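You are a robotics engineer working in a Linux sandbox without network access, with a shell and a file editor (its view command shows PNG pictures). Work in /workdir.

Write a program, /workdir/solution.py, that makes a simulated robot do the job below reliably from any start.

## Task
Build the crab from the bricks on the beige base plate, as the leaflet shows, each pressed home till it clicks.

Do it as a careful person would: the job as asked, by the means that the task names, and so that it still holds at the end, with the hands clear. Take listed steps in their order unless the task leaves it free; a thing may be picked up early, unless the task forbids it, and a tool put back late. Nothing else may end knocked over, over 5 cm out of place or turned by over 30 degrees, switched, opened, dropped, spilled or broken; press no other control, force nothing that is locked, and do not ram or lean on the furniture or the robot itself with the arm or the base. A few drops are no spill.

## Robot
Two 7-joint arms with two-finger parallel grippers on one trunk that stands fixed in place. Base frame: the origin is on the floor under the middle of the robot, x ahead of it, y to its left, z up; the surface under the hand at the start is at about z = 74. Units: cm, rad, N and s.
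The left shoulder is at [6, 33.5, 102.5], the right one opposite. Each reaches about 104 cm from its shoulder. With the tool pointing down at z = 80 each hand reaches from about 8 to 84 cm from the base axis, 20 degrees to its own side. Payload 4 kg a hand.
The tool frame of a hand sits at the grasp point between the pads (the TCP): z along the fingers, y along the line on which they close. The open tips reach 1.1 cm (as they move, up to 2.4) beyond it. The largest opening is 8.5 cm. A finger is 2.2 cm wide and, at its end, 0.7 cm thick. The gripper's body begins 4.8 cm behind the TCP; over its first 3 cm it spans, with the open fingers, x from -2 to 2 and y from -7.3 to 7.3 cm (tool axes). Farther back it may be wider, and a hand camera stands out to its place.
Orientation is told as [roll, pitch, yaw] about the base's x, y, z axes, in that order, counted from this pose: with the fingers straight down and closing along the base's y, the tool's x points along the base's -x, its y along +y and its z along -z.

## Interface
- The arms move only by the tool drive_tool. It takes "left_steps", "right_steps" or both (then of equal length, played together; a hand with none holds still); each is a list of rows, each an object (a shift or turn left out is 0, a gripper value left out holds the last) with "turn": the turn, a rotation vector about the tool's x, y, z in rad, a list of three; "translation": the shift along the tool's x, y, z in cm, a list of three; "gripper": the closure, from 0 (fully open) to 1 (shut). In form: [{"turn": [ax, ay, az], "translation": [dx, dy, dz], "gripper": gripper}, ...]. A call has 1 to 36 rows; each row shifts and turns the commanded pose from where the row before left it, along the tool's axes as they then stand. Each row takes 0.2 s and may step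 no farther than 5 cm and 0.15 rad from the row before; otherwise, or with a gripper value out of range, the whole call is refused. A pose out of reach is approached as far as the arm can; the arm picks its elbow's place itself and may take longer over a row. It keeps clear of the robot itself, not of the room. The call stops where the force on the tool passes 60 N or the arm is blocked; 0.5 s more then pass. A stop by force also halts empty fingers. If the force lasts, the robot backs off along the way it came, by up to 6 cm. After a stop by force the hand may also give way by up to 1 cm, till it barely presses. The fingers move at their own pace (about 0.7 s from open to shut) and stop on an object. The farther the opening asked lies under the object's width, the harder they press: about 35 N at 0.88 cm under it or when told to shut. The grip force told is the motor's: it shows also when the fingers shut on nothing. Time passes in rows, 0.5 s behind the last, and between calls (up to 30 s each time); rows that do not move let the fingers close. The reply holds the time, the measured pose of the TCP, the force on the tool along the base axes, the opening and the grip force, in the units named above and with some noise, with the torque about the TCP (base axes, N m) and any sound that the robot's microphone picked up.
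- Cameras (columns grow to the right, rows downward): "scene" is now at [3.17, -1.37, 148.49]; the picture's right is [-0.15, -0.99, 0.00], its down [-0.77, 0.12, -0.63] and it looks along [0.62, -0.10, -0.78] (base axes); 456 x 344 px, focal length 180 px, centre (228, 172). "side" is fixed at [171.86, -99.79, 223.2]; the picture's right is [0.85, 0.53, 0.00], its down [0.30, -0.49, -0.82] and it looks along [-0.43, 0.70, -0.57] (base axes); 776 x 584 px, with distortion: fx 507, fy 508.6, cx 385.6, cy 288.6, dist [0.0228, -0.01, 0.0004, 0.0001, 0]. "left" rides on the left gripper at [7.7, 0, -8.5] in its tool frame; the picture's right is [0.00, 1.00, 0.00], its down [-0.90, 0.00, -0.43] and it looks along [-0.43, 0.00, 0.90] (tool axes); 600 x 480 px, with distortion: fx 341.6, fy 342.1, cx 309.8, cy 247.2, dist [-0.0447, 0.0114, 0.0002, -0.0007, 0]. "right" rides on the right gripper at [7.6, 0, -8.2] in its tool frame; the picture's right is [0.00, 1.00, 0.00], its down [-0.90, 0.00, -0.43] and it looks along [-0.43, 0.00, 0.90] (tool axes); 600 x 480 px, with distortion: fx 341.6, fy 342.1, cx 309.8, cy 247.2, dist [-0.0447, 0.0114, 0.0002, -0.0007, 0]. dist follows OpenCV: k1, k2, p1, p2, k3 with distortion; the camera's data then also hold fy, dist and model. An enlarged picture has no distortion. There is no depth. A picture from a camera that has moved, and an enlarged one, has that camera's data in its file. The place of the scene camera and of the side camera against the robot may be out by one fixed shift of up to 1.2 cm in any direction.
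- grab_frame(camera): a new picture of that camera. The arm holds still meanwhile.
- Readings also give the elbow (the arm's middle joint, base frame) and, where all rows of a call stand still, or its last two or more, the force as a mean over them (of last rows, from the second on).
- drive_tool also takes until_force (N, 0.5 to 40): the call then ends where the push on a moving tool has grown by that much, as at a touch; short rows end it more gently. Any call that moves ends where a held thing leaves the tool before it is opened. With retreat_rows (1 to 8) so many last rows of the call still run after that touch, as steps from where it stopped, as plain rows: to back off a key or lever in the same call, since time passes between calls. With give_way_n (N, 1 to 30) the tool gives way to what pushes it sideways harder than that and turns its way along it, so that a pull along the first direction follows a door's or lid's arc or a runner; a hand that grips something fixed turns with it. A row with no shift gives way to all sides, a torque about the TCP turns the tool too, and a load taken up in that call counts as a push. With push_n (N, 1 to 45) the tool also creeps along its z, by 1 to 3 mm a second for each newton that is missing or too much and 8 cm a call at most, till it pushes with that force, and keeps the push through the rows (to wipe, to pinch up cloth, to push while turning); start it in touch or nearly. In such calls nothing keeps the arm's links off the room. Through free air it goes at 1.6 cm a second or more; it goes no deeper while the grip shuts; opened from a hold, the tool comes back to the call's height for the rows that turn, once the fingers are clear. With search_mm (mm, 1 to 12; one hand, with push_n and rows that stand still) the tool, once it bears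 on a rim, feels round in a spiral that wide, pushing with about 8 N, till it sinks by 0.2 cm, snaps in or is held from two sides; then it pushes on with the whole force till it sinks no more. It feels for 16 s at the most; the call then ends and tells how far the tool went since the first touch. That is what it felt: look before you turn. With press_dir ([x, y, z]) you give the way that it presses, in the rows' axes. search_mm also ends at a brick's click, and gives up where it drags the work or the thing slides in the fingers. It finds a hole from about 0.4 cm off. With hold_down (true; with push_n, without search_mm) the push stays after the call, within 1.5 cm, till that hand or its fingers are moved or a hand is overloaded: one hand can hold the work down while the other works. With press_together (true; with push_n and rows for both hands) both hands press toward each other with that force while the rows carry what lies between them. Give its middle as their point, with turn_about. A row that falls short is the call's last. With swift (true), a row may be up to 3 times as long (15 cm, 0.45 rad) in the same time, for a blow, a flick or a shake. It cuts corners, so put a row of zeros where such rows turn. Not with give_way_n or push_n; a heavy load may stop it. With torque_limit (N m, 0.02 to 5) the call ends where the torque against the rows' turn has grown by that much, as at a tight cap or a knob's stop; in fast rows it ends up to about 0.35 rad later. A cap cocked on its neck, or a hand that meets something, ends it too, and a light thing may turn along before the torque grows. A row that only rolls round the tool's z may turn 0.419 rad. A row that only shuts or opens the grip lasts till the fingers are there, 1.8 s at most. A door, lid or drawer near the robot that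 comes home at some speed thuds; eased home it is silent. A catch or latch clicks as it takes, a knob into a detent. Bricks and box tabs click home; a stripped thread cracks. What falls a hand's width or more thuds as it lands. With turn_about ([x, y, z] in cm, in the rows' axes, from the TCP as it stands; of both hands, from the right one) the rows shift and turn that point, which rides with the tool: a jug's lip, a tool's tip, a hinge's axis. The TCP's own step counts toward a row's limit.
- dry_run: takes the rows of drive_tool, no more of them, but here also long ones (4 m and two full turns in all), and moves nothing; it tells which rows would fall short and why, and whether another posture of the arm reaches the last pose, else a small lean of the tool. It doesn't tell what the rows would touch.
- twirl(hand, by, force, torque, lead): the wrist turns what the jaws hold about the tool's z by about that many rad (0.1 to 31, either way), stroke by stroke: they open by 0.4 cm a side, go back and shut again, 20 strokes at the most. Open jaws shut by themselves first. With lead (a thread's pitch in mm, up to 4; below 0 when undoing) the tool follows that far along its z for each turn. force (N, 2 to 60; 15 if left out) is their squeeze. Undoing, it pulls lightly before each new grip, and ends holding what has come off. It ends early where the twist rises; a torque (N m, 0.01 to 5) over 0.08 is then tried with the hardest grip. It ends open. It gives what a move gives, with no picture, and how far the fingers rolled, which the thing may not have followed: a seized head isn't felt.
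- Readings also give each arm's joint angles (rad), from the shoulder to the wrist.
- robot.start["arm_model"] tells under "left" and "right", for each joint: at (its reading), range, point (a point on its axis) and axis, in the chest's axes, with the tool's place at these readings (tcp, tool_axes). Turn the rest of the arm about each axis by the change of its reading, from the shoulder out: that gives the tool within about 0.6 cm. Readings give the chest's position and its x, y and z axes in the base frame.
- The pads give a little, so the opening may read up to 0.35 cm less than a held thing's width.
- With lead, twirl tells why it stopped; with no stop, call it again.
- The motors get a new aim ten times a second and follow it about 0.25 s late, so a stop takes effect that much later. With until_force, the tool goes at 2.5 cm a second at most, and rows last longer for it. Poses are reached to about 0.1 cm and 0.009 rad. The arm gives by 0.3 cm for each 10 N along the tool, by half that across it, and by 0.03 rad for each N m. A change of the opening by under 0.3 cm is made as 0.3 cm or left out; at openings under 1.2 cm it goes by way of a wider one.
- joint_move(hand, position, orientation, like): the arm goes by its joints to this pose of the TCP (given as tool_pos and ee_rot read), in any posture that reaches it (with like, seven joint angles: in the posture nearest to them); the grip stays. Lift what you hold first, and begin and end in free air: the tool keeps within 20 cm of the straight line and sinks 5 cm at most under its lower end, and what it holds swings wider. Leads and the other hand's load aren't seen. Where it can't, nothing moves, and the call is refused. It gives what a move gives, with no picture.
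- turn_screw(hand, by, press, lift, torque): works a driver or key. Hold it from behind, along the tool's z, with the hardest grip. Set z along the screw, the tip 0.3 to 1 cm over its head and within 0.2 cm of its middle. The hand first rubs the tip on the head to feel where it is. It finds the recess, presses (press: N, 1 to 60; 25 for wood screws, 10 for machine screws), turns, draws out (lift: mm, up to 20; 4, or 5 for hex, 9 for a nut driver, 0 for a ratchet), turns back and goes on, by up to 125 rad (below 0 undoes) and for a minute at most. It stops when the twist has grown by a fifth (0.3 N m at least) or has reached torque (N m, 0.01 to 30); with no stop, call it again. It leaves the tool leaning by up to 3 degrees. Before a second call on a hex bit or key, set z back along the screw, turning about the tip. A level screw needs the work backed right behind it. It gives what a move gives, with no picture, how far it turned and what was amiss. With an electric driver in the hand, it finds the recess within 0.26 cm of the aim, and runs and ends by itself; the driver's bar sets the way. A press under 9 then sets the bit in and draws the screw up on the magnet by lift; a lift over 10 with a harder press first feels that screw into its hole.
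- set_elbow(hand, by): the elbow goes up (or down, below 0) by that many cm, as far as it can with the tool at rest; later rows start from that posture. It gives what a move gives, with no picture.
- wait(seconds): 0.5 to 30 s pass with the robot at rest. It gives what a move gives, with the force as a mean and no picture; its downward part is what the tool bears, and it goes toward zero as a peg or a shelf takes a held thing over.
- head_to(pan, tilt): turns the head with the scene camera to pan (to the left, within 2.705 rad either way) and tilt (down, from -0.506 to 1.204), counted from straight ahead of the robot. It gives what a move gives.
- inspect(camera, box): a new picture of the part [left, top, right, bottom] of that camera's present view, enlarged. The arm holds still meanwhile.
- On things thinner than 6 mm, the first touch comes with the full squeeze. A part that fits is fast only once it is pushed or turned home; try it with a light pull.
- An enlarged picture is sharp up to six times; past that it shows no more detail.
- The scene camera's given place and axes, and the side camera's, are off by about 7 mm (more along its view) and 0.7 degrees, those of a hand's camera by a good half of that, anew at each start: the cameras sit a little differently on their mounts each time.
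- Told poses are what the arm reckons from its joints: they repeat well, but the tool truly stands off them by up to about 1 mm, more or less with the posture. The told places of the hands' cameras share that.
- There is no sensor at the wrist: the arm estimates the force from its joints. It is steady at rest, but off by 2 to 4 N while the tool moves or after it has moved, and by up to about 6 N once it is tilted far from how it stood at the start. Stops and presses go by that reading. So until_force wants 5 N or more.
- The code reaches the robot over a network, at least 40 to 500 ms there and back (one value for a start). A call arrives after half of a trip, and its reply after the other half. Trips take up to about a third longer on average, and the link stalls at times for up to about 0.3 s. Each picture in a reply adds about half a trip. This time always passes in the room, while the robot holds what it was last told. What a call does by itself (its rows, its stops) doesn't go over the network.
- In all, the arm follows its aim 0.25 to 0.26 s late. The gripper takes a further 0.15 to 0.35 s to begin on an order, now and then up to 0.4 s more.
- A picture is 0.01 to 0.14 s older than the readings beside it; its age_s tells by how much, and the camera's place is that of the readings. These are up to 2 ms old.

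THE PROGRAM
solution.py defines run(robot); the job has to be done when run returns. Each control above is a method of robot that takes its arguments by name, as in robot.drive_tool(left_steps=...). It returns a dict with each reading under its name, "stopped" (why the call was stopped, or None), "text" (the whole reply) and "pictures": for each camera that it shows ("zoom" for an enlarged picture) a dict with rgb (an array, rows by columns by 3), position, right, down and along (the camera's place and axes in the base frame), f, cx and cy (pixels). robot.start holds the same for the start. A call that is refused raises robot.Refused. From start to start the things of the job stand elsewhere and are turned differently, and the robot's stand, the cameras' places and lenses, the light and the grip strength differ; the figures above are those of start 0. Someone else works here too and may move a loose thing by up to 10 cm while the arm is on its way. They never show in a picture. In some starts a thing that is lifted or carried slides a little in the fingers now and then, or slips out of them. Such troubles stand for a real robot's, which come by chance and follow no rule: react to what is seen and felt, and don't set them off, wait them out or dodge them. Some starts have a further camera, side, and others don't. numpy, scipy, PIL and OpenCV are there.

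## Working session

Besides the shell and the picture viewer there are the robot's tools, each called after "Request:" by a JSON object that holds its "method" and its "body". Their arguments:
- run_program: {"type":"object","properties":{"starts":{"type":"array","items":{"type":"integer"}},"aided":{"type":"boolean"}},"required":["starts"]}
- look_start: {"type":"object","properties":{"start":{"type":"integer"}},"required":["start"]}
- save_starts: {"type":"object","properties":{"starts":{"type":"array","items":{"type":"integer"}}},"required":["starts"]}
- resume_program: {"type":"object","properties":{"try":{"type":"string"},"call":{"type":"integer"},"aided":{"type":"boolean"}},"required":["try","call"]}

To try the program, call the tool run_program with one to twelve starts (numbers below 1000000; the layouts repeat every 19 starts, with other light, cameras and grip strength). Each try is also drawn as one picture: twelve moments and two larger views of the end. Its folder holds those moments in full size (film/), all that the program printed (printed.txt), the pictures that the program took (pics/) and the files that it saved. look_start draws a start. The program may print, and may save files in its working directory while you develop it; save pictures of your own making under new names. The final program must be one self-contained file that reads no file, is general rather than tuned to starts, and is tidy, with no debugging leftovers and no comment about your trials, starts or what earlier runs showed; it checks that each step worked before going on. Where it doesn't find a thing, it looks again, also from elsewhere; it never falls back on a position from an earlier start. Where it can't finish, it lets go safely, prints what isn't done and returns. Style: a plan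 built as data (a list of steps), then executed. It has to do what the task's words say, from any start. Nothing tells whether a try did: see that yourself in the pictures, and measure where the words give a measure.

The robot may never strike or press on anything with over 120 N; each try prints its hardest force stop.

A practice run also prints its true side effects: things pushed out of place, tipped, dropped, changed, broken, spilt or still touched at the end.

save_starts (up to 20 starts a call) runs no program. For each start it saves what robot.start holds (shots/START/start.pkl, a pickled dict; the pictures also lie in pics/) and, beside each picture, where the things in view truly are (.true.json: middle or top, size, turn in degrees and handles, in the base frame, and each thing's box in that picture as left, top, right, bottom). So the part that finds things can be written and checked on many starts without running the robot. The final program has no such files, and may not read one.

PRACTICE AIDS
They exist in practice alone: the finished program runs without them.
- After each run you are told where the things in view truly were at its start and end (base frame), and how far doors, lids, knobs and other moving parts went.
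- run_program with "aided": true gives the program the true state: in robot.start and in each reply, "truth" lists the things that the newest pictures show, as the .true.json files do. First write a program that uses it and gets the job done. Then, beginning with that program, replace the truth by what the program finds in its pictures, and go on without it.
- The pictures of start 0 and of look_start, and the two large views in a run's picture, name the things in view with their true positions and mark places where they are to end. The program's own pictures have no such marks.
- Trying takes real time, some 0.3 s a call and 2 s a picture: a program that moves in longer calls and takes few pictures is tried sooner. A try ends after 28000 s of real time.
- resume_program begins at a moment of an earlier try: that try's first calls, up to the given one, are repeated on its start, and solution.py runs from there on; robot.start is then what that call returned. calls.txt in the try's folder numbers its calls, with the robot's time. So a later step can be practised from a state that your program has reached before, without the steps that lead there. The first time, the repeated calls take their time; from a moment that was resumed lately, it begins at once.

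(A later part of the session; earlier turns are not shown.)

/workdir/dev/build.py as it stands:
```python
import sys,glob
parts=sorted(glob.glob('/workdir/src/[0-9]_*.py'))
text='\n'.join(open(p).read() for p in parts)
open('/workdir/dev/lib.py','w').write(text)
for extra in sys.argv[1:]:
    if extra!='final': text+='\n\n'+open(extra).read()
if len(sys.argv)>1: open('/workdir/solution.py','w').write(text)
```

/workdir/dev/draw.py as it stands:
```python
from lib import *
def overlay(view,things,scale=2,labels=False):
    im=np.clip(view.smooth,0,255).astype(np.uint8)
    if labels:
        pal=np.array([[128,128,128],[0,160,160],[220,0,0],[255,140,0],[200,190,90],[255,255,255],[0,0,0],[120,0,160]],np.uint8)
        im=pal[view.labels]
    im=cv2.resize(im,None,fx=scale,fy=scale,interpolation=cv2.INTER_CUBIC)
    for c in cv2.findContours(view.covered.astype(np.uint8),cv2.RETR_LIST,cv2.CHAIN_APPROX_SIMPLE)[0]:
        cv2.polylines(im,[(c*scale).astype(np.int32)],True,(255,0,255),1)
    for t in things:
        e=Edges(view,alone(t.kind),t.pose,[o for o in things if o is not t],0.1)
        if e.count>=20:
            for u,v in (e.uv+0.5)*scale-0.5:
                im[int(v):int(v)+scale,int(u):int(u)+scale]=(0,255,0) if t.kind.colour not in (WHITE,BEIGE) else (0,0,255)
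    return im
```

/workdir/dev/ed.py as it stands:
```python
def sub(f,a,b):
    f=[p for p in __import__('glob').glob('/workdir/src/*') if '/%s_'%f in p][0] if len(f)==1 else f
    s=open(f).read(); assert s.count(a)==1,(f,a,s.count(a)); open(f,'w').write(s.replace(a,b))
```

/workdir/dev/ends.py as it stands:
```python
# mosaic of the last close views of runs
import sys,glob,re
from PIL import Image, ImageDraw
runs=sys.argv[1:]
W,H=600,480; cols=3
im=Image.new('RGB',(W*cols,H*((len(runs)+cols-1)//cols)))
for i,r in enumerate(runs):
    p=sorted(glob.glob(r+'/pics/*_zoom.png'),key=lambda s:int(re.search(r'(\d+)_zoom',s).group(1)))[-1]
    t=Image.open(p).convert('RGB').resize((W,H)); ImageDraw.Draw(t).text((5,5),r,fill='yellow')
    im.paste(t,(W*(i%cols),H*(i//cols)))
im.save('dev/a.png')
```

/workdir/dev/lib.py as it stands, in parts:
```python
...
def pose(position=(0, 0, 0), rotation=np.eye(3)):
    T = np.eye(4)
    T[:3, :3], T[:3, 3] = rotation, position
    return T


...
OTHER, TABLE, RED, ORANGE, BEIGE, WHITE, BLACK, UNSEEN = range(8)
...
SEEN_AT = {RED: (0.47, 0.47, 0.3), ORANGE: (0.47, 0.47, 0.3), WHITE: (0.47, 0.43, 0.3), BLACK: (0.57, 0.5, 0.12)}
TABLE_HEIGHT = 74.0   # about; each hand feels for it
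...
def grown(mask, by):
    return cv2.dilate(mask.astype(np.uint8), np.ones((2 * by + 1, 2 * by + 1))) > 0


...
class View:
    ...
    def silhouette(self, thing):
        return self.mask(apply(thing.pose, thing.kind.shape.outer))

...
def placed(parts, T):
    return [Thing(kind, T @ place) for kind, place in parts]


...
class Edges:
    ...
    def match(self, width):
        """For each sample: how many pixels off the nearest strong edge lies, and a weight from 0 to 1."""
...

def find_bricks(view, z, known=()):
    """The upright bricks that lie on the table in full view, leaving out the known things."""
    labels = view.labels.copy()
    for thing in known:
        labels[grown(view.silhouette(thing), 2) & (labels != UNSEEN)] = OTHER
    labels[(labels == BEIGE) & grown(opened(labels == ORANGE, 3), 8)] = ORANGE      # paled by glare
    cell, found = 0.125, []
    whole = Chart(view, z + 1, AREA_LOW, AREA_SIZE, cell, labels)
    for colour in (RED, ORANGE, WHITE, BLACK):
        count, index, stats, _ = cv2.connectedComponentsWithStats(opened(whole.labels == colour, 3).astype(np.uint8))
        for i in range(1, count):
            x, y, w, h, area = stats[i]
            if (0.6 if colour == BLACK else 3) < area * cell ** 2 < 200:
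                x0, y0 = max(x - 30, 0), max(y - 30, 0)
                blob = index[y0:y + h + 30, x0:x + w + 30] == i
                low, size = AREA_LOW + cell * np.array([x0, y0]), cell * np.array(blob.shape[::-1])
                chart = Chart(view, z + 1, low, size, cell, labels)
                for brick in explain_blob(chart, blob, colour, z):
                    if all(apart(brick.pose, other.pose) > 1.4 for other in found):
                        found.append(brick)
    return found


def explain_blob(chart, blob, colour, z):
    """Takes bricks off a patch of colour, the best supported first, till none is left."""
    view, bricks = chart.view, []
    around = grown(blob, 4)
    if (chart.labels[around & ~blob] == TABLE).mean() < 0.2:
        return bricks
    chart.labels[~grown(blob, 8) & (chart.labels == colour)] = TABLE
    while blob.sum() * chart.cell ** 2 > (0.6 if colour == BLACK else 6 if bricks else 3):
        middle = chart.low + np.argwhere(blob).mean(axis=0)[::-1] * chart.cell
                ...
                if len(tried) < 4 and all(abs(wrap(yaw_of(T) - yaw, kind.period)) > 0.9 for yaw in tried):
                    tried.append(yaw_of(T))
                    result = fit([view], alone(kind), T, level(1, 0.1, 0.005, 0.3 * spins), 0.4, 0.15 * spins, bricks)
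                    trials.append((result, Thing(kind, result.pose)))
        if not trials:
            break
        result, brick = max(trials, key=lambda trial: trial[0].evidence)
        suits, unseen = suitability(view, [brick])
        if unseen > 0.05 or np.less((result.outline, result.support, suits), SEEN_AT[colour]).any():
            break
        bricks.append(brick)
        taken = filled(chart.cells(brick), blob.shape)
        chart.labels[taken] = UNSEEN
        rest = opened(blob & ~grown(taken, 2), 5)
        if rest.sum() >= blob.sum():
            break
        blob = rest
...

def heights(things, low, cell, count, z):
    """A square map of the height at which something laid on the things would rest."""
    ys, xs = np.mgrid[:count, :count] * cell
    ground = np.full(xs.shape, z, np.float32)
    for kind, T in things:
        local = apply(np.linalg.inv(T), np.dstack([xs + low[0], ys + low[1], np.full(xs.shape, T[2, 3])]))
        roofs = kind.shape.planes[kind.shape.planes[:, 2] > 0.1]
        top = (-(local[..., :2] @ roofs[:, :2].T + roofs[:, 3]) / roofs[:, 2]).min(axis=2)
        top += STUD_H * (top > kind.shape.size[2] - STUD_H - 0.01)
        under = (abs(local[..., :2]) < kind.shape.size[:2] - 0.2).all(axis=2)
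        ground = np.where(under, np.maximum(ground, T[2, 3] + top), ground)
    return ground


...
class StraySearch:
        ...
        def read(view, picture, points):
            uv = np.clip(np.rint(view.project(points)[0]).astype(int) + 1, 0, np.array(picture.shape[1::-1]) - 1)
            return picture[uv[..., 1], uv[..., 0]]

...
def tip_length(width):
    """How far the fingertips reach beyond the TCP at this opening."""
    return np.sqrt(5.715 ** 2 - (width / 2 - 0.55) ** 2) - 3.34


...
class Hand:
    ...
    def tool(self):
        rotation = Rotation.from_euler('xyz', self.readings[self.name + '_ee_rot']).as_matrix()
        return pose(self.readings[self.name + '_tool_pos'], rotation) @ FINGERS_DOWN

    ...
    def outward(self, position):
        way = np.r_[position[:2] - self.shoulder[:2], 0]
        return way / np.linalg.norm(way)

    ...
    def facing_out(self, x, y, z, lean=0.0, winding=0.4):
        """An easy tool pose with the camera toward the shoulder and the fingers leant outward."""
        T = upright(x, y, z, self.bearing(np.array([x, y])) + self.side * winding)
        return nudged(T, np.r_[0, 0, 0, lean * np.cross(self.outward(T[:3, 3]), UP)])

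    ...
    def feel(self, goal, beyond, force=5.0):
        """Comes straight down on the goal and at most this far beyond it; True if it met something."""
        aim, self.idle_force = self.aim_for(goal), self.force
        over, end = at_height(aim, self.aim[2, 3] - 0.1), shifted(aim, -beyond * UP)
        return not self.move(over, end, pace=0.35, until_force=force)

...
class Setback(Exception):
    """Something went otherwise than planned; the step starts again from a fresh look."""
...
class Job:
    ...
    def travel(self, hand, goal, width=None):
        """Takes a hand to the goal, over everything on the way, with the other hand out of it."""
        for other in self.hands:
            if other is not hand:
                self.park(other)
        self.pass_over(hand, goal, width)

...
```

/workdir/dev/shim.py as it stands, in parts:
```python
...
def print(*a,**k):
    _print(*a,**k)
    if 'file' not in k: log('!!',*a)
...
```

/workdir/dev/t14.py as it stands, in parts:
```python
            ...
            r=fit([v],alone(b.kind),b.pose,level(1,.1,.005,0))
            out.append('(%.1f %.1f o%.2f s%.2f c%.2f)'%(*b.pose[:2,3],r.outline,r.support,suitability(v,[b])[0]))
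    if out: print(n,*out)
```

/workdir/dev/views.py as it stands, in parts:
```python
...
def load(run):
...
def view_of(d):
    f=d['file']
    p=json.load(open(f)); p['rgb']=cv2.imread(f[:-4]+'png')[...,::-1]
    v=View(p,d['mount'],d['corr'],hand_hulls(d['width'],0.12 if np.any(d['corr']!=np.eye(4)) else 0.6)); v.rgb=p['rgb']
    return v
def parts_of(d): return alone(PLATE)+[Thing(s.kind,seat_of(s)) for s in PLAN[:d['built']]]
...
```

View /workdir/dev/a.png

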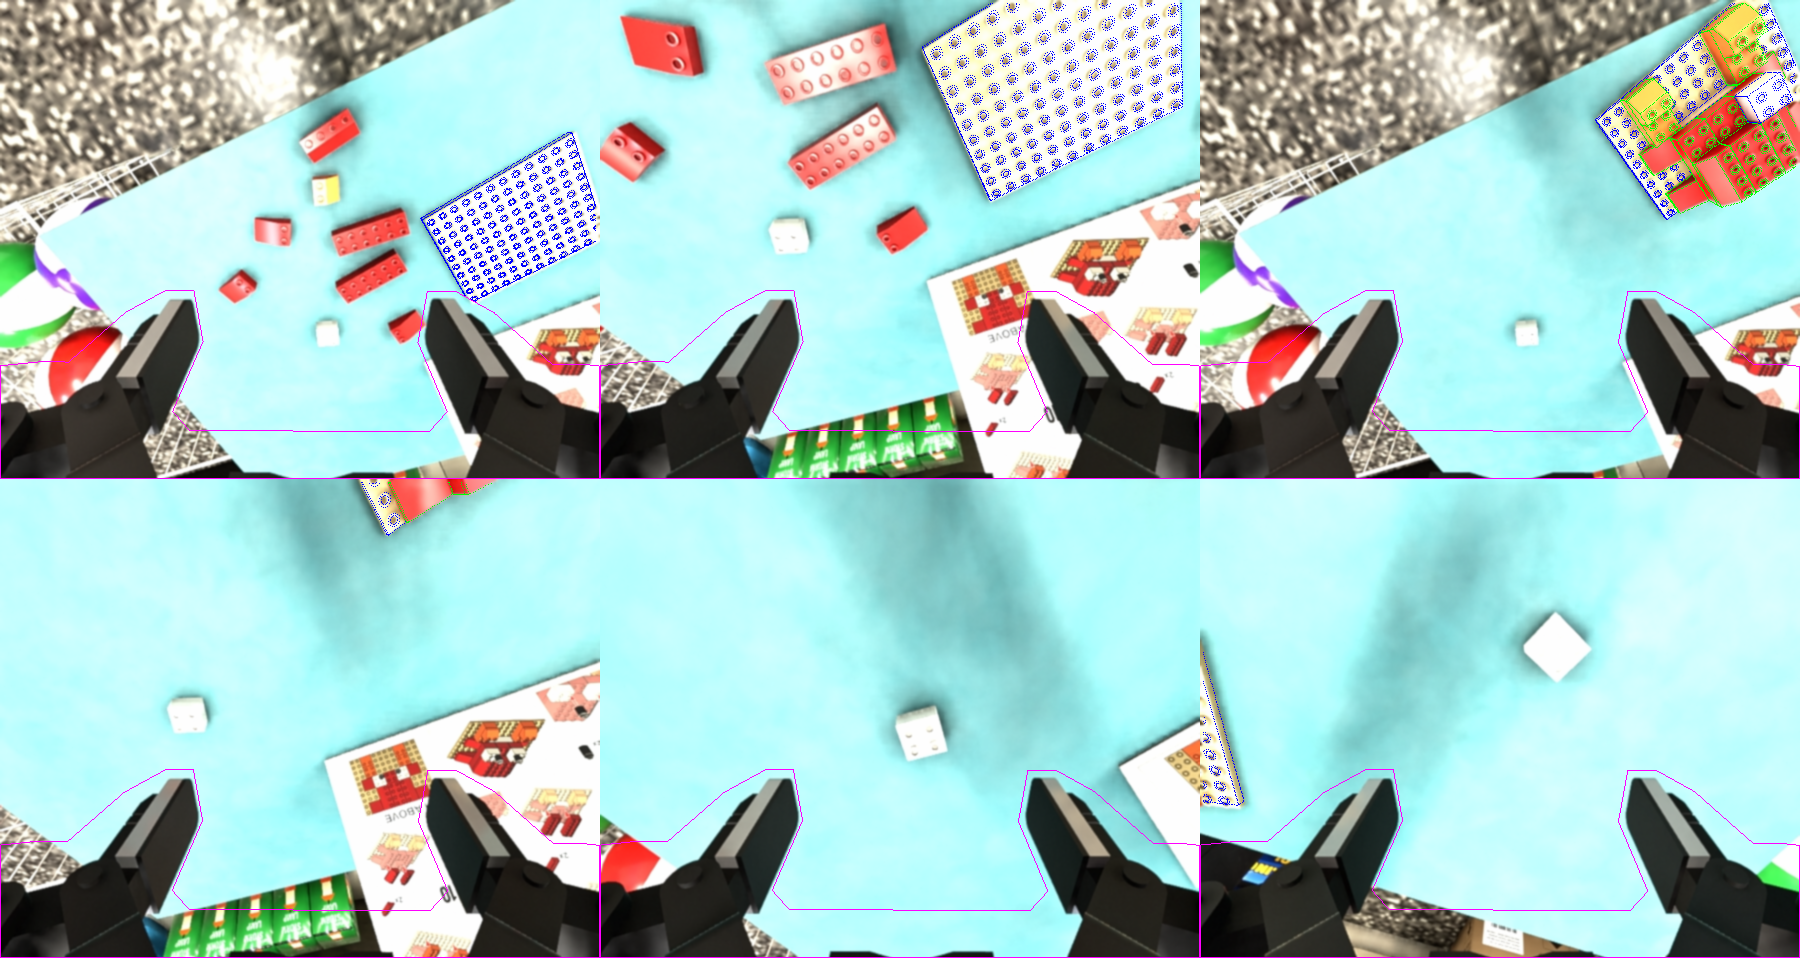

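```bash
cd /workdir && cat > dev/t50.py <<'E'
import sys,glob; sys.path.insert(0,'dev')
from views import *
import lib
src=open('dev/lib.py').read()
a=src.index('def explain_blob'); b=src.index('def heights')
code=src[a:b].replace("        if unseen > 0.05 or","        colour==WHITE and unseen<=0.05 and CAND.append((brick,result,suits,(view.smooth[view.silhouette(brick)].min(axis=1) > 240).mean(),blob.sum()*chart.cell**2))\n        if unseen > 0.05 or")
lib.CAND=[]; exec(code,lib.__dict__)
s2=src[src.index('def find_bricks'):a].replace('(RED, ORANGE, WHITE, BLACK)','(WHITE,)'); exec(s2,lib.__dict__)
for run in sys.argv[1:]:
    D=load(run)
    for n,d in D.items():
        if d['held'] or d['work'] is None: continue
        v=view_of(d)
        if not v.calibrated or (v.smooth.min(axis=2)>240).sum()<300: continue
        if d['built']>=18: continue
        lib.CAND.clear()
        lib.find_bricks(v,d['table'],placed(parts_of(d),d['work']))
        for brick,r,suits,wash,area in lib.CAND:
            if r.outline>0.42 and r.support<0.43 and r.support+0.15*wash>0.4:
                print(run[5:],n,d['name'][0],d['built'],brick.kind.name[6:9],brick.pose[:2,3].round(1),'o%.2f s%.2f'%r[1:3],'suits %.2f wash %.2f area %.0f'%(suits,wash,area),flush=True)
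E
(timeout 560 python dev/t50.py runs/044_start121 runs/044_start13[3-6] runs/044_start306 runs/041_start30* > dev/t50a.txt 2>&1 &  timeout 560 python dev/t50.py runs/043_* runs/042_start12* > dev/t50b.txt 2>&1; wait); cat dev/t50a.txt dev/t50b.txt | head -70
```

```text
044_start121 27 r 0 2x2 [ 78.7 -42. ] o0.55 s0.35 suits 0.84 wash 0.67 area 15
044_start121 31 r 0 2x2 [ 78.7 -42.2] o0.54 s0.39 suits 0.91 wash 0.70 area 16
044_start121 33 r 0 2x4 [71.9  8.2] o0.65 s0.43 suits 0.93 wash 0.66 area 28
044_start121 696 r 17 2x2 [ 78.7 -42.1] o0.59 s0.43 suits 0.85 wash 0.59 area 16
044_start121 700 r 17 2x2 [ 78.7 -42.2] o0.49 s0.37 suits 0.88 wash 0.70 area 16
044_start121 720 r 17 2x2 [ 78.7 -42. ] o0.61 s0.40 suits 0.84 wash 0.64 area 15
044_start121 724 r 17 2x2 [ 78.7 -42.2] o0.51 s0.38 suits 0.90 wash 0.72 area 16
044_start121 744 r 17 2x2 [ 78.7 -42. ] o0.58 s0.40 suits 0.90 wash 0.64 area 16
044_start121 748 r 17 2x2 [ 78.7 -42.2] o0.55 s0.39 suits 0.91 wash 0.71 area 16
044_start121 768 r 17 2x2 [ 78.7 -42.1] o0.62 s0.41 suits 0.89 wash 0.59 area 16
044_start121 772 r 17 2x2 [ 78.7 -42.2] o0.54 s0.39 suits 0.93 wash 0.69 area 17
044_start121 788 r 17 2x2 [ 78.7 -42.2] o0.66 s0.39 suits 0.97 wash 0.91 area 12
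044_start306 56 l 0 2x4 [71.   7.1] o0.56 s0.42 suits 0.93 wash 0.51 area 28
044_start306 56 l 0 2x2 [57.  21.5] o0.63 s0.41 suits 0.98 wash 0.71 area 14
044_start306 56 l 0 2x4 [71.1 29.5] o0.59 s0.42 suits 0.96 wash 0.59 area 12
Traceback (most recent call last):
  File "/workdir/dev/t50.py", line 10, in <module>
    D=load(run)
  File "/workdir/dev/views.py", line 8, in load
    assert len(files)==len(lines),(len(files),len(lines))
           ^^^^^^^^^^^^^^^^^^^^^^
AssertionError: (0, 147)
043_start128 27 r 0 2x2 [108.  -30.8] o0.53 s0.37 suits 0.97 wash 0.65 area 61
043_start128 45 r 0 2x4 [94.2 -8.6] o0.46 s0.38 suits 0.80 wash 0.35 area 98
043_start128 283 l 6 2x2 [46.4 -9.3] o0.47 s0.42 suits 0.65 wash 0.00 area 3
042_start122 64 r 0 2x2 [ 72.1 -34.5] o0.46 s0.41 suits 0.07 wash 0.00 area 4
042_start124 409 r 9 2x4 [ 46.2 -30. ] o0.45 s0.43 suits 0.65 wash 0.00 area 3
```

```bash
cd /workdir && cp -r src dev/src_044 && python - <<'E'
import sys; sys.path.insert(0,'dev')
from ed import sub
sub('2','''        if unseen > 0.05 or np.less((result.outline, result.support, suits), SEEN_AT[colour]).any():
''','''        support = result.support + 0.1 * washed_out(view, brick)
        if unseen > 0.05 or np.less((result.outline, support, suits), SEEN_AT[colour]).any():
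''')
sub('2','''def heights(things''','''def washed_out(view, brick):
    """Whether glare hides the studs of a brick that has bare table all round."""
    inside = view.silhouette(brick)
    around, glare = grown(inside, 7) & ~grown(inside, 4), view.smooth.min(axis=2) > 240
    return glare[inside].sum() > 0.5 * inside.sum() and (view.labels[around] == TABLE).mean() > 0.9


def heights(things''')
sub('6','''        spot = spots[np.linalg.norm(spots - (place - 5 * hand.outward(place))[:2], axis=1).argmin()]
        self.travel(hand, hand.facing_out(*spot, TABLE_HEIGHT + 5.5), width=1.0)
        if not hand.feel(hand.tool, 5) or abs(hand.tool[2, 3] - tip_length(hand.width) - TABLE_HEIGHT) > 0.8:
            raise Setback('the table was not to be felt')
        hand.table = hand.tool[2, 3] - tip_length(hand.width)
''','''        spot = spots[np.linalg.norm(spots - (place - 5 * hand.outward(place))[:2], axis=1).argmin()]
        hand.table = self.feel_table(hand, spot)
''')
sub('6','''    # -------------------------------------------------- the plate
''','''    def feel_table(self, hand, spot):
        """The height at which the fingertips are stopped twice in a row."""
        heights_felt = [np.inf]
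        for _ in range(4):
            self.travel(hand, hand.facing_out(*spot, TABLE_HEIGHT + 5.5), width=1.0)
            if hand.feel(hand.tool, 5):
                heights_felt.append(hand.tool[2, 3] - tip_length(hand.width))
                if abs(heights_felt[-1] - heights_felt[-2]) < 0.12 and abs(heights_felt[-1] - TABLE_HEIGHT) < 0.8:
                    return np.mean(heights_felt[-2:])
        raise Setback('the table was not to be felt')

    # -------------------------------------------------- the plate
''')
E
python dev/build.py >/dev/null; python - <<'E'
import sys; sys.path.insert(0,'dev')
from views import *
for run,ns in (('044_start121',(27,31,33,696,700,720,724,788)),('044_start306',(56,)),('043_start128',(27,45))):
    D=load('runs/'+run)
    for n in ns:
        d=D[n]; v=view_of(d)
        print(run,n,[(b.kind.name[6:9],b.pose[:2,3].round(1).tolist()) for b in find_bricks(v,d['table'],placed(parts_of(d),d['work'])) if b.kind.colour==WHITE])
E
cat dev/_edge.py dev/_again.py | head -50; grep -h "calibration" runs/04[2-4]*/log.txt | awk '{print $NF}' | cut -c1-5 | sort | uniq -c
```

```text
044_start121 27 [('2x2', [78.7, -42.0]), ('2x2', [57.8, -33.7])]
044_start121 31 [('2x2', [78.7, -42.2]), ('2x4', [65.5, -30.6])]
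044_start121 33 [('2x4', [71.9, 8.2])]
044_start121 696 [('2x2', [78.7, -42.1])]
044_start121 700 [('2x2', [78.7, -42.2])]
044_start121 720 [('2x2', [78.7, -42.0])]
044_start121 724 [('2x2', [78.7, -42.2])]
044_start121 788 [('2x2', [78.7, -42.2])]
044_start306 56 [('2x4', [71.0, 7.1]), ('2x2', [57.0, 21.5]), ('2x2', [70.8, 31.0]), ('2x4', [71.1, 29.5])]
043_start128 27 [('2x2', [78.5, -35.9])]
043_start128 45 []
# ---- practice hook: draws the work over the table's edge now and then; the program has to bring it back
def HOOK(job):
    job.persist(job.get_ready)
    for i,step in enumerate(PLAN):
        if i in (3,9,13,19):
            work=job.scene.work
            front=apply(work,PLATE.shape.corners)[:,0].min()
            log('!! EDGE from',fmt(work))
            job.persist(job.drag_plate,shifted(work,(45.6-front,0,0)))
            log('!! EDGE at',fmt(job.scene.work))
        job.persist(job.build,step)
        if i in (3,9,13,19): log('!! EDGE then',fmt(job.scene.work))
    job.persist(job.look_at_work)
    log('!! LOOSE',job.loose_bricks())
    for step in reversed(PLAN):
        place=open_press_place(step,PLAN)
        if job.loose_bricks()>0 and place is not None: job.persist(job.press_again,step,place)
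    log('!! LOOSE',job.loose_bricks())
# ---- practice hook: after the build, press every open brick again; a click means that one was not home
def HOOK(job):
    Job.carry_out(job,PLAN)
    log('!! LOOSE',job.loose_bricks(),' '.join(s[0] for s in job.builder.sounds))
    for step in reversed(PLAN):
        place=open_press_place(step,PLAN)
        if place is not None:
            before=len(job.builder.sounds)
            job.persist(job.press_again,step,place)
            if job.builder.sounds[before:]: log('!! RECHECK',PLAN.index(step),job.builder.sounds[before:])
    job.look_at_work()
      3 73.97
      4 73.99
      2 74.00
      2 74.02
     16 74.03
     18 74.04
      8 74.05
      8 74.06
      7 74.07
      6 74.08
      4 74.09
      2 74.15
```

```bash
cd /workdir && cat > dev/t51.py <<'E'
# white finds in the uncluttered views of a run, tallied by kind and place
import sys,collections; sys.path.insert(0,'dev')
from views import *
import lib
src=open('dev/lib.py').read()
exec(src[src.index('def find_bricks'):src.index('def explain_blob')].replace('(RED, ORANGE, WHITE, BLACK)','(WHITE,)'),lib.__dict__)
for run in sys.argv[1:]:
    D=load(run); C=collections.defaultdict(list)
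    for n,d in D.items():
        if d['held'] or d['work'] is None or d['built']>=18: continue
        v=view_of(d)
        if not v.calibrated or (v.smooth.min(axis=2)>240).sum()<300: continue
        for b in lib.find_bricks(v,d['table'],placed(parts_of(d),d['work'])):
            p=b.pose[:2,3]; key=next((k for k in C if k[0]==b.kind.name[6:9] and np.hypot(*(p-k[1]))<0.7),(b.kind.name[6:9],tuple(p.round(1).tolist())))
            C[key].append(n)
    print(run,' '.join('%s%s:%d'%(k[0],k[1],len(v))+('#%d'%v[0] if len(v)<3 else '') for k,v in C.items()),flush=True)
E
python dev/t51.py runs/044_start121 & python dev/t51.py runs/044_start306 runs/043_start128; wait
python - <<'E'
import sys; sys.path.insert(0,'dev')
from ed import sub
sub('2','''        self.gradient = np.linalg.norm(profile[:, 2:] - profile[:, :-2], axis=2)
''','''        self.gradient = np.linalg.norm(profile[:, 2:] - profile[:, :-2], axis=2)
        # What grain alone would give; nothing is asked of a stud in glare.
        self.grain = 0.4 * (self.body | (profile[:, self.half + 1].min(axis=1) < GLARE))
''')
sub('2','''        sets = [(edges.jacobian, edges.body, *edges.match(width)) for edges in sets if edges.count >= 20]
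''','''        sets = [(edges.jacobian, edges.body, edges.grain, *edges.match(width)) for edges in sets if edges.count >= 20]
''')
sub('2','''        jacobian, body, offset, weight = (np''','''        jacobian, body, grain, offset, weight = (np''')
sub('2','''weight.mean(), (weight - 0.4).sum())''','''weight.mean(), (weight - grain).sum())''')
sub('2','''view.smooth.min(axis=2) > 240
''','''view.smooth.min(axis=2) > GLARE
''')
sub('2','''TABLE_HEIGHT = 74.0 ''','''GLARE = 240           # the brightness from which on a picture shows no detail
TABLE_HEIGHT = 74.0 ''')
E
python dev/build.py >/dev/null; echo after; python dev/t51.py runs/044_start121 & python dev/t51.py runs/044_start306 runs/043_start128; wait
```

```text
runs/044_start306 2x4(71.0, 7.1):7 2x2(57.0, 21.5):7 2x4(71.1, 29.4):6 2x2(70.8, 31.0):1#56 2x4(52.5, -4.1):1#83 2x4(66.5, -16.4):1#196
runs/043_start128 2x2(78.5, -35.9):3 2x4(71.4, 9.2):3 2x2(55.8, 16.4):10 2x4(71.2, 25.6):3 2x4(52.6, 1.4):1#63 2x4(53.1, 1.9):1#104 2x2(59.2, 3.3):1#638 2x2(60.6, -27.6):1#674
runs/044_start121 2x2(78.7, -42.0):14 2x2(60.5, -41.5):1#27 2x2(57.8, -33.7):1#27 2x4(65.5, -30.6):1#31 2x4(71.9, 8.2):3 2x2(55.2, 18.8):5 2x4(72.4, 27.3):1#36 2x4(59.4, 2.0):1#67 2x4(60.4, 1.9):1#106 2x2(59.4, 4.0):1#669 2x2(69.6, -43.4):1#816
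after
runs/044_start306 2x4(71.0, 7.1):7 2x2(57.0, 21.5):7 2x4(71.1, 29.4):6 2x4(52.5, -4.1):1#83 2x4(66.5, -16.4):1#196
runs/043_start128 2x2(78.5, -35.9):3 2x4(71.4, 9.2):3 2x2(55.8, 16.4):10 2x4(71.2, 25.6):3 2x4(52.6, 1.4):1#63 2x4(53.1, 1.9):1#104 2x2(59.2, 3.3):1#638 2x2(60.6, -27.6):1#674
runs/044_start121 2x2(78.7, -42.0):14 2x2(60.5, -41.5):1#27 2x2(57.8, -33.7):1#27 2x4(65.5, -30.6):1#31 2x4(71.9, 8.2):3 2x2(55.2, 18.8):5 2x4(72.4, 27.3):1#36 2x4(59.4, 2.0):1#67 2x4(60.4, 1.9):1#106 2x2(59.4, 4.0):1#669 2x2(69.6, -43.4):1#816
```

```bash
cd /workdir && python dev/build.py dev/shim.py && python -m py_compile solution.py && echo ok
```

```text
ok
```

Request:
{"method": "run_program", "body": {"starts": [121,204,137,138,139,140], "aided": true}}

```text
start 121: the program ran to its end; ended at 1410 s after 770 calls; force stops 0; side effects: none; picture: runs/045_start121/film.png
truly, at the start (base frame, cm): beige base plate middle [73.1, -12.7, 74.5], turned -80.0 degrees; white two-by-four brick middle [72.4, 27.2, 75.2], turned 79.0 degrees; white two-by-four brick middle [72.1, 8.2, 75.2], turned -93.0 degrees; red two-by-three sloped brick middle [66.0, -50.9, 75.2], turned -72.0 degrees; red two-by-three sloped brick middle [78.0, 15.3, 75.2], turned -63.0 degrees; red two-by-three sloped brick middle [82.4, -30.7, 75.2], turned 101.0 degrees; red two-by-three sloped brick middle [60.2, -42.3, 75.2], turned -117.0 degrees; orange two-by-four brick middle [81.0, 4.7, 75.2], turned -92.0 degrees; orange two-by-four brick middle [53.3, 4.8, 75.2], turned 60.0 degrees; orange two-by-two sloped brick middle [57.9, -33.7, 75.2], turned 71.0 degrees; orange two-by-two sloped brick middle [65.3, 22.7, 75.2], turned -127.0 degrees; red two-by-six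 brick middle [71.8, -32.9, 75.2], turned -80.0 degrees; red two-by-six brick middle [65.5, -30.7, 75.2], turned -94.0 degrees; red two-by-six brick middle [65.7, 8.5, 75.2], turned -76.0 degrees; red two-by-four brick middle [85.6, 19.1, 75.2], turned 103.0 degrees; red two-by-four sloped brick middle [65.8, 30.1, 75.2], turned 8.0 degrees
truly, at the end (base frame, cm): beige base plate middle [61.7, -11.6, 74.5], turned -74.0 degrees; white two-by-four brick middle [67.9, -9.9, 75.8], turned 106.0 degrees; white two-by-four brick middle [61.7, -11.6, 75.8], turned 106.0 degrees; red two-by-three sloped brick middle [60.1, -6.3, 75.8], turned 106.0 degrees; red two-by-three sloped brick middle [69.4, -15.2, 75.8], turned -74.0 degrees; red two-by-three sloped brick middle [63.3, -17.0, 75.8], turned -74.0 degrees; red two-by-three sloped brick middle [66.3, -4.5, 75.8], turned 106.0 degrees; orange two-by-four brick middle [58.4, -17.6, 75.8], turned -164.0 degrees; orange two-by-four brick middle [55.8, -8.4, 75.8], turned 16.0 degrees; orange two-by-two sloped brick middle [56.9, -18.0, 77.7], turned -164.0 degrees; orange two-by-two sloped brick middle [54.2, -8.8, 77.7], turned -164.0 degrees; red two-by-six brick middle [63.9, -7.7, 77.7], turned 16.0 degrees; red two-by-six brick middle [64.8, -10.8, 77.7], turned -164.0 degrees; red two-by-six brick middle [65.7, -13.8, 77.7], turned -164.0 degrees; red two-by-four brick middle [66.3, -10.3, 79.6], turned -164.0 degrees; red two-by-four sloped brick middle [67.2, -13.4, 79.7], turned -74.0 degrees
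trying again, as the white 2x4 brick is not where it was seen

start 204: the program ran to its end; ended at 1399 s after 774 calls; force stops 0; side effects: none; picture: runs/045_start204/film.png
truly, at the start (base frame, cm): beige base plate middle [70.7, -11.9, 74.5], turned -101.0 degrees; white two-by-four brick middle [71.2, 25.6, 75.2], turned 101.0 degrees; white two-by-four brick middle [71.5, 9.2, 75.2], turned -115.0 degrees; red two-by-three sloped brick middle [54.0, -41.1, 75.2], turned -71.0 degrees; red two-by-three sloped brick middle [80.0, 19.2, 75.2], turned -106.0 degrees; red two-by-three sloped brick middle [83.5, -27.7, 75.2], turned 106.0 degrees; red two-by-three sloped brick middle [61.5, -43.6, 75.2], turned -100.0 degrees; orange two-by-four brick middle [79.7, 7.2, 75.2], turned -77.0 degrees; orange two-by-four brick middle [59.2, 6.4, 75.2], turned 95.0 degrees; orange two-by-two sloped brick middle [59.0, -26.7, 75.2], turned 117.0 degrees; orange two-by-two sloped brick middle [74.2, 17.6, 75.2], turned -94.0 degrees; red two-by-six brick middle [71.0, -31.4, 75.2], turned -81.0 degrees; red two-by-six brick middle [64.5, -34.4, 75.2], turned -93.0 degrees; red two-by-six brick middle [65.0, 10.8, 75.2], turned -96.0 degrees; red two-by-four brick middle [88.8, 17.9, 75.2], turned 93.0 degrees; red two-by-four sloped brick middle [62.5, 25.5, 75.2], turned -8.0 degrees
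truly, at the end (base frame, cm): beige base plate middle [61.8, -11.0, 74.5], turned -101.0 degrees; white two-by-four brick middle [61.8, -11.0, 75.8], turned -101.0 degrees; white two-by-four brick middle [68.1, -12.2, 75.8], turned 79.0 degrees; red two-by-three sloped brick middle [69.1, -6.7, 75.8], turned 79.0 degrees; red two-by-three sloped brick middle [67.0, -17.7, 75.8], turned -101.0 degrees; red two-by-three sloped brick middle [60.7, -16.5, 75.8], turned -101.0 degrees; red two-by-three sloped brick middle [62.8, -5.5, 75.8], turned 79.0 degrees; orange two-by-four brick middle [56.2, -14.8, 75.8], turned -11.0 degrees; orange two-by-four brick middle [58.0, -5.4, 75.8], turned 169.0 degrees; orange two-by-two sloped brick middle [56.4, -5.1, 77.7], turned 169.0 degrees; orange two-by-two sloped brick middle [54.6, -14.5, 77.7], turned 169.0 degrees; red two-by-six brick middle [64.9, -11.6, 77.7], turned -11.0 degrees; red two-by-six brick middle [65.5, -8.4, 77.7], turned -11.0 degrees; red two-by-six brick middle [64.3, -14.7, 77.7], turned 169.0 degrees; red two-by-four brick middle [66.5, -11.9, 79.7], turned 169.0 degrees; red two-by-four sloped brick middle [65.9, -15.0, 79.7], turned -101.0 degrees
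trying again, as the white 2x2 brick slipped out of the fingers

start 137: the program ran to its end; ended at 1416 s after 770 calls; force stops 0; side effects: none; picture: runs/045_start137/film.png
truly, at the start (base frame, cm): beige base plate middle [68.2, -11.6, 74.5], turned -117.0 degrees; white two-by-four brick middle [72.6, 25.7, 75.2], turned 81.0 degrees; white two-by-four brick middle [65.2, 7.1, 75.2], turned -103.0 degrees; red two-by-three sloped brick middle [61.2, -50.8, 75.2], turned -86.0 degrees; red two-by-three sloped brick middle [85.8, 9.6, 75.2], turned -115.0 degrees; red two-by-three sloped brick middle [78.0, -29.9, 75.2], turned 100.0 degrees; red two-by-three sloped brick middle [64.7, -43.0, 75.2], turned -93.0 degrees; orange two-by-four brick middle [78.6, 8.2, 75.2], turned -68.0 degrees; orange two-by-four brick middle [52.8, 1.7, 75.2], turned 94.0 degrees; orange two-by-two sloped brick middle [56.2, -29.8, 75.2], turned 104.0 degrees; orange two-by-two sloped brick middle [76.3, 17.2, 75.2], turned -70.0 degrees; red two-by-six brick middle [72.2, -32.7, 75.2], turned -92.0 degrees; red two-by-six brick middle [64.4, -33.5, 75.2], turned -80.0 degrees; red two-by-six brick middle [64.7, 17.0, 75.2], turned -90.0 degrees; red two-by-four brick middle [91.5, 24.0, 75.2], turned 93.0 degrees; red two-by-four sloped brick middle [64.7, 29.3, 75.2], turned -26.0 degrees
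truly, at the end (base frame, cm): beige base plate middle [61.6, -12.1, 74.5], turned -117.0 degrees; white two-by-four brick middle [61.6, -12.1, 75.8], turned 63.0 degrees; white two-by-four brick middle [67.3, -15.0, 75.8], turned -117.0 degrees; red two-by-three sloped brick middle [64.2, -7.1, 75.8], turned 63.0 degrees; red two-by-three sloped brick middle [59.1, -17.1, 75.8], turned -117.0 degrees; red two-by-three sloped brick middle [64.8, -20.0, 75.8], turned -117.0 degrees; red two-by-three sloped brick middle [69.9, -10.0, 75.8], turned 63.0 degrees; orange two-by-four brick middle [55.2, -14.2, 75.8], turned -27.0 degrees; orange two-by-four brick middle [59.5, -5.7, 75.8], turned 153.0 degrees; orange two-by-two sloped brick middle [58.1, -5.0, 77.7], turned 153.0 degrees; orange two-by-two sloped brick middle [53.7, -13.5, 77.7], turned 153.0 degrees; red two-by-six brick middle [65.9, -10.7, 77.7], turned -27.0 degrees; red two-by-six brick middle [64.5, -13.6, 77.7], turned -27.0 degrees; red two-by-six brick middle [63.0, -16.4, 77.7], turned -27.0 degrees; red two-by-four brick middle [65.9, -14.3, 79.6], turned 153.0 degrees; red two-by-four sloped brick middle [64.4, -17.2, 79.7], turned -117.0 degrees
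trying again, as the fingers missed the white 2x4 brick

start 138: the program ran to its end; ended at 1434 s after 781 calls; force stops 0; side effects: none; picture: runs/045_start138/film.png
truly, at the start (base frame, cm): beige base plate middle [72.7, -10.3, 74.5], turned -121.0 degrees; white two-by-four brick middle [84.8, 14.6, 75.2], turned 94.0 degrees; white two-by-four brick middle [71.9, 11.6, 75.2], turned -96.0 degrees; red two-by-three sloped brick middle [54.7, -48.3, 75.2], turned -120.0 degrees; red two-by-three sloped brick middle [79.2, 17.6, 75.2], turned -86.0 degrees; red two-by-three sloped brick middle [79.5, -33.0, 75.2], turned 104.0 degrees; red two-by-three sloped brick middle [61.3, -42.5, 75.2], turned -94.0 degrees; orange two-by-four brick middle [77.7, 7.4, 75.2], turned -79.0 degrees; orange two-by-four brick middle [56.6, 9.2, 75.2], turned 85.0 degrees; orange two-by-two sloped brick middle [54.2, -23.4, 75.2], turned 75.0 degrees; orange two-by-two sloped brick middle [62.9, 22.3, 75.2], turned -91.0 degrees; red two-by-six brick middle [70.2, -33.1, 75.2], turned -91.0 degrees; red two-by-six brick middle [64.4, -30.0, 75.2], turned -100.0 degrees; red two-by-six brick middle [65.1, 12.4, 75.2], turned -72.0 degrees; red two-by-four brick middle [80.5, 26.9, 75.2], turned 79.0 degrees; red two-by-four sloped brick middle [64.5, 31.2, 75.2], turned -37.0 degrees
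truly, at the end (base frame, cm): beige base plate middle [59.9, -7.3, 74.5], turned -125.0 degrees; white two-by-four brick middle [59.9, -7.3, 75.8], turned 55.0 degrees; white two-by-four brick middle [65.1, -11.0, 75.8], turned -125.0 degrees; red two-by-three sloped brick middle [63.1, -2.8, 75.8], turned 55.0 degrees; red two-by-three sloped brick middle [56.6, -11.9, 75.8], turned -125.0 degrees; red two-by-three sloped brick middle [61.9, -15.6, 75.8], turned -125.0 degrees; red two-by-three sloped brick middle [68.3, -6.5, 75.8], turned 55.0 degrees; orange two-by-four brick middle [53.2, -8.5, 75.8], turned -35.0 degrees; orange two-by-four brick middle [58.7, -0.6, 75.8], turned 145.0 degrees; orange two-by-two sloped brick middle [57.4, 0.3, 77.7], turned 145.0 degrees; orange two-by-two sloped brick middle [51.9, -7.6, 77.7], turned 145.0 degrees; red two-by-six brick middle [64.3, -6.6, 77.7], turned -35.0 degrees; red two-by-six brick middle [62.5, -9.2, 77.7], turned -35.0 degrees; red two-by-six brick middle [60.6, -11.8, 77.7], turned 145.0 degrees; red two-by-four brick middle [63.8, -10.1, 79.6], turned -35.0 degrees; red two-by-four sloped brick middle [61.9, -12.7, 79.6], turned -125.0 degrees
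trying again, as the red 2x6 brick slipped out of the fingers

start 139: the program ran to its end; ended at 1694 s after 773 calls; force stops 0; side effects: none; picture: runs/045_start139/film.png
truly, at the start (base frame, cm): beige base plate middle [65.8, -11.0, 74.5], turned -88.0 degrees; white two-by-four brick middle [71.3, 27.8, 75.2], turned 85.0 degrees; white two-by-four brick middle [71.7, 11.1, 75.2], turned -91.0 degrees; red two-by-three sloped brick middle [58.9, -38.6, 75.2], turned -101.0 degrees; red two-by-three sloped brick middle [78.0, 18.6, 75.2], turned -94.0 degrees; red two-by-three sloped brick middle [78.4, -26.4, 75.2], turned 104.0 degrees; red two-by-three sloped brick middle [65.2, -39.0, 75.2], turned -76.0 degrees; orange two-by-four brick middle [84.6, 9.9, 75.2], turned -57.0 degrees; orange two-by-four brick middle [57.3, 6.2, 75.2], turned 61.0 degrees; orange two-by-two sloped brick middle [59.6, -28.1, 75.2], turned 64.0 degrees; orange two-by-two sloped brick middle [71.1, 19.6, 75.2], turned -98.0 degrees; red two-by-six brick middle [71.9, -31.1, 75.2], turned -91.0 degrees; red two-by-six brick middle [66.5, -28.0, 75.2], turned -94.0 degrees; red two-by-six brick middle [64.9, 14.6, 75.2], turned -75.0 degrees; red two-by-four brick middle [86.7, 20.1, 75.2], turned 107.0 degrees; red two-by-four sloped brick middle [63.8, 29.2, 75.2], turned 4.0 degrees
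truly, at the end (base frame, cm): beige base plate middle [58.4, -8.2, 74.5], turned -88.0 degrees; white two-by-four brick middle [64.8, -8.1, 75.8], turned 92.0 degrees; white two-by-four brick middle [58.4, -8.2, 75.8], turned -88.0 degrees; red two-by-three sloped brick middle [64.6, -2.5, 75.8], turned 92.0 degrees; red two-by-three sloped brick middle [58.5, -13.8, 75.8], turned -88.0 degrees; red two-by-three sloped brick middle [64.9, -13.7, 75.8], turned -88.0 degrees; red two-by-three sloped brick middle [58.2, -2.6, 75.8], turned 91.0 degrees; orange two-by-four brick middle [53.7, -13.2, 75.8], turned 2.0 degrees; orange two-by-four brick middle [53.4, -3.6, 75.8], turned 2.0 degrees; orange two-by-two sloped brick middle [51.8, -3.6, 77.7], turned -178.0 degrees; orange two-by-two sloped brick middle [52.1, -13.2, 77.7], turned -178.0 degrees; red two-by-six brick middle [61.5, -5.0, 77.7], turned 2.0 degrees; red two-by-six brick middle [61.6, -8.2, 77.7], turned 2.0 degrees; red two-by-six brick middle [61.6, -11.4, 77.7], turned 2.0 degrees; red two-by-four brick middle [63.2, -8.1, 79.7], turned 2.0 degrees; red two-by-four sloped brick middle [63.2, -11.3, 79.7], turned -88.0 degrees
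trying again, as the white 2x2 brick did not go home

start 140: the program ran to its end; ended at 1505 s after 790 calls; force stops 0; side effects: none; picture: runs/045_start140/film.png
truly, at the start (base frame, cm): beige base plate middle [73.1, -12.7, 74.5], turned -80.0 degrees; white two-by-four brick middle [72.4, 27.2, 75.2], turned 79.0 degrees; white two-by-four brick middle [72.1, 8.2, 75.2], turned -93.0 degrees; red two-by-three sloped brick middle [66.0, -50.9, 75.2], turned -72.0 degrees; red two-by-three sloped brick middle [78.0, 15.3, 75.2], turned -63.0 degrees; red two-by-three sloped brick middle [82.4, -30.7, 75.2], turned 101.0 degrees; red two-by-three sloped brick middle [60.2, -42.3, 75.2], turned -117.0 degrees; orange two-by-four brick middle [81.0, 4.7, 75.2], turned -92.0 degrees; orange two-by-four brick middle [53.3, 4.8, 75.2], turned 60.0 degrees; orange two-by-two sloped brick middle [57.9, -33.7, 75.2], turned 71.0 degrees; orange two-by-two sloped brick middle [65.3, 22.7, 75.2], turned -127.0 degrees; red two-by-six brick middle [71.8, -32.9, 75.2], turned -80.0 degrees; red two-by-six brick middle [65.5, -30.7, 75.2], turned -94.0 degrees; red two-by-six brick middle [65.7, 8.5, 75.2], turned -76.0 degrees; red two-by-four brick middle [85.6, 19.1, 75.2], turned 103.0 degrees; red two-by-four sloped brick middle [65.8, 30.1, 75.2], turned 8.0 degrees
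truly, at the end (base frame, cm): beige base plate middle [62.1, -10.4, 74.5], turned -79.0 degrees; white two-by-four brick middle [68.4, -9.1, 75.8], turned 101.0 degrees; white two-by-four brick middle [62.1, -10.4, 75.8], turned -79.0 degrees; red two-by-three sloped brick middle [61.0, -4.9, 75.8], turned 101.0 degrees; red two-by-three sloped brick middle [69.5, -14.6, 75.8], turned -79.0 degrees; red two-by-three sloped brick middle [63.2, -15.8, 75.8], turned -79.0 degrees; red two-by-three sloped brick middle [67.3, -3.6, 75.8], turned 101.0 degrees; orange two-by-four brick middle [58.3, -16.0, 75.8], turned 11.0 degrees; orange two-by-four brick middle [56.5, -6.6, 75.8], turned 11.0 degrees; orange two-by-two sloped brick middle [56.8, -16.3, 77.7], turned -169.0 degrees; orange two-by-two sloped brick middle [54.9, -6.9, 77.7], turned -169.0 degrees; red two-by-six brick middle [64.6, -6.6, 77.7], turned 11.0 degrees; red two-by-six brick middle [65.3, -9.7, 77.7], turned 11.0 degrees; red two-by-six brick middle [65.9, -12.9, 77.7], turned -169.0 degrees; red two-by-four brick middle [66.8, -9.4, 79.7], turned -169.0 degrees; red two-by-four sloped brick middle [67.4, -12.6, 79.7], turned -79.0 degrees
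trying again, as the fingers missed the orange 2x4 brick
trying again, as the orange 2x4 brick is not where it was seen
```

```bash
cd /workdir; for r in runs/045_*; do echo "$r clicks $(grep -c 'click' $r/log.txt) pops $(grep -c 'pop' $r/log.txt) table $(grep calibration $r/log.txt | awk '{print $NF}' | cut -c1-5 | uniq | tr '\n' ' ') $(grep -c Traceback $r/log.txt) $(tail -1 $r/log.txt)"; done; cat dev/S; grep -n "!!" runs/045_start139/log.txt; python dev/ends.py runs/045_*
```

```text
runs/045_start121 clicks 21 pops 1 table 74.09 74.04  0 end #770 1969s real, cpu 217
runs/045_start137 clicks 20 pops 0 table 74.11 74.06  0 end #770 1980s real, cpu 213
runs/045_start138 clicks 20 pops 0 table 74.05 74.03  0 end #781 1897s real, cpu 214
runs/045_start139 clicks 20 pops 0 table 74.06 74.08  0 end #773 2320s real, cpu 225
runs/045_start140 clicks 20 pops 0 table 74.03 74.09  0 end #790 2017s real, cpu 218
runs/045_start204 clicks 20 pops 0 table 74.07 74.12  0 end #774 1949s real, cpu 220
#!/bin/bash
# short log: S [from_call] [to_call] [run]
R=${3:-$(ls -d /workdir/runs/* | tail -1)}
python - "$R" "${1:-0}" "${2:-99999}" <<'P'
import sys,re
n=0
for l in open(sys.argv[1]+'/log.txt'):
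    m=re.match(r'    \.(\d+)',l) or re.search(r'#(\d+)',l)
    if m: n=int(m.group(1))
    if int(sys.argv[2])<=n<=int(sys.argv[3]) and not l.startswith(('> look_closely','< look_at','> sight','> check_seat')):
        l=l.replace(' brick','').replace('the force on the tool change','touch').replace(', ',' ').replace('    .','.').replace('[ ','[')
        l=re.sub(r'(?<![\d])0\.(\d)',r'.\1',re.sub(r' +',' ',l))
        print(l.rstrip()[:170])
P
1121:!! trying again, as the white 2x2 brick did not go home
```

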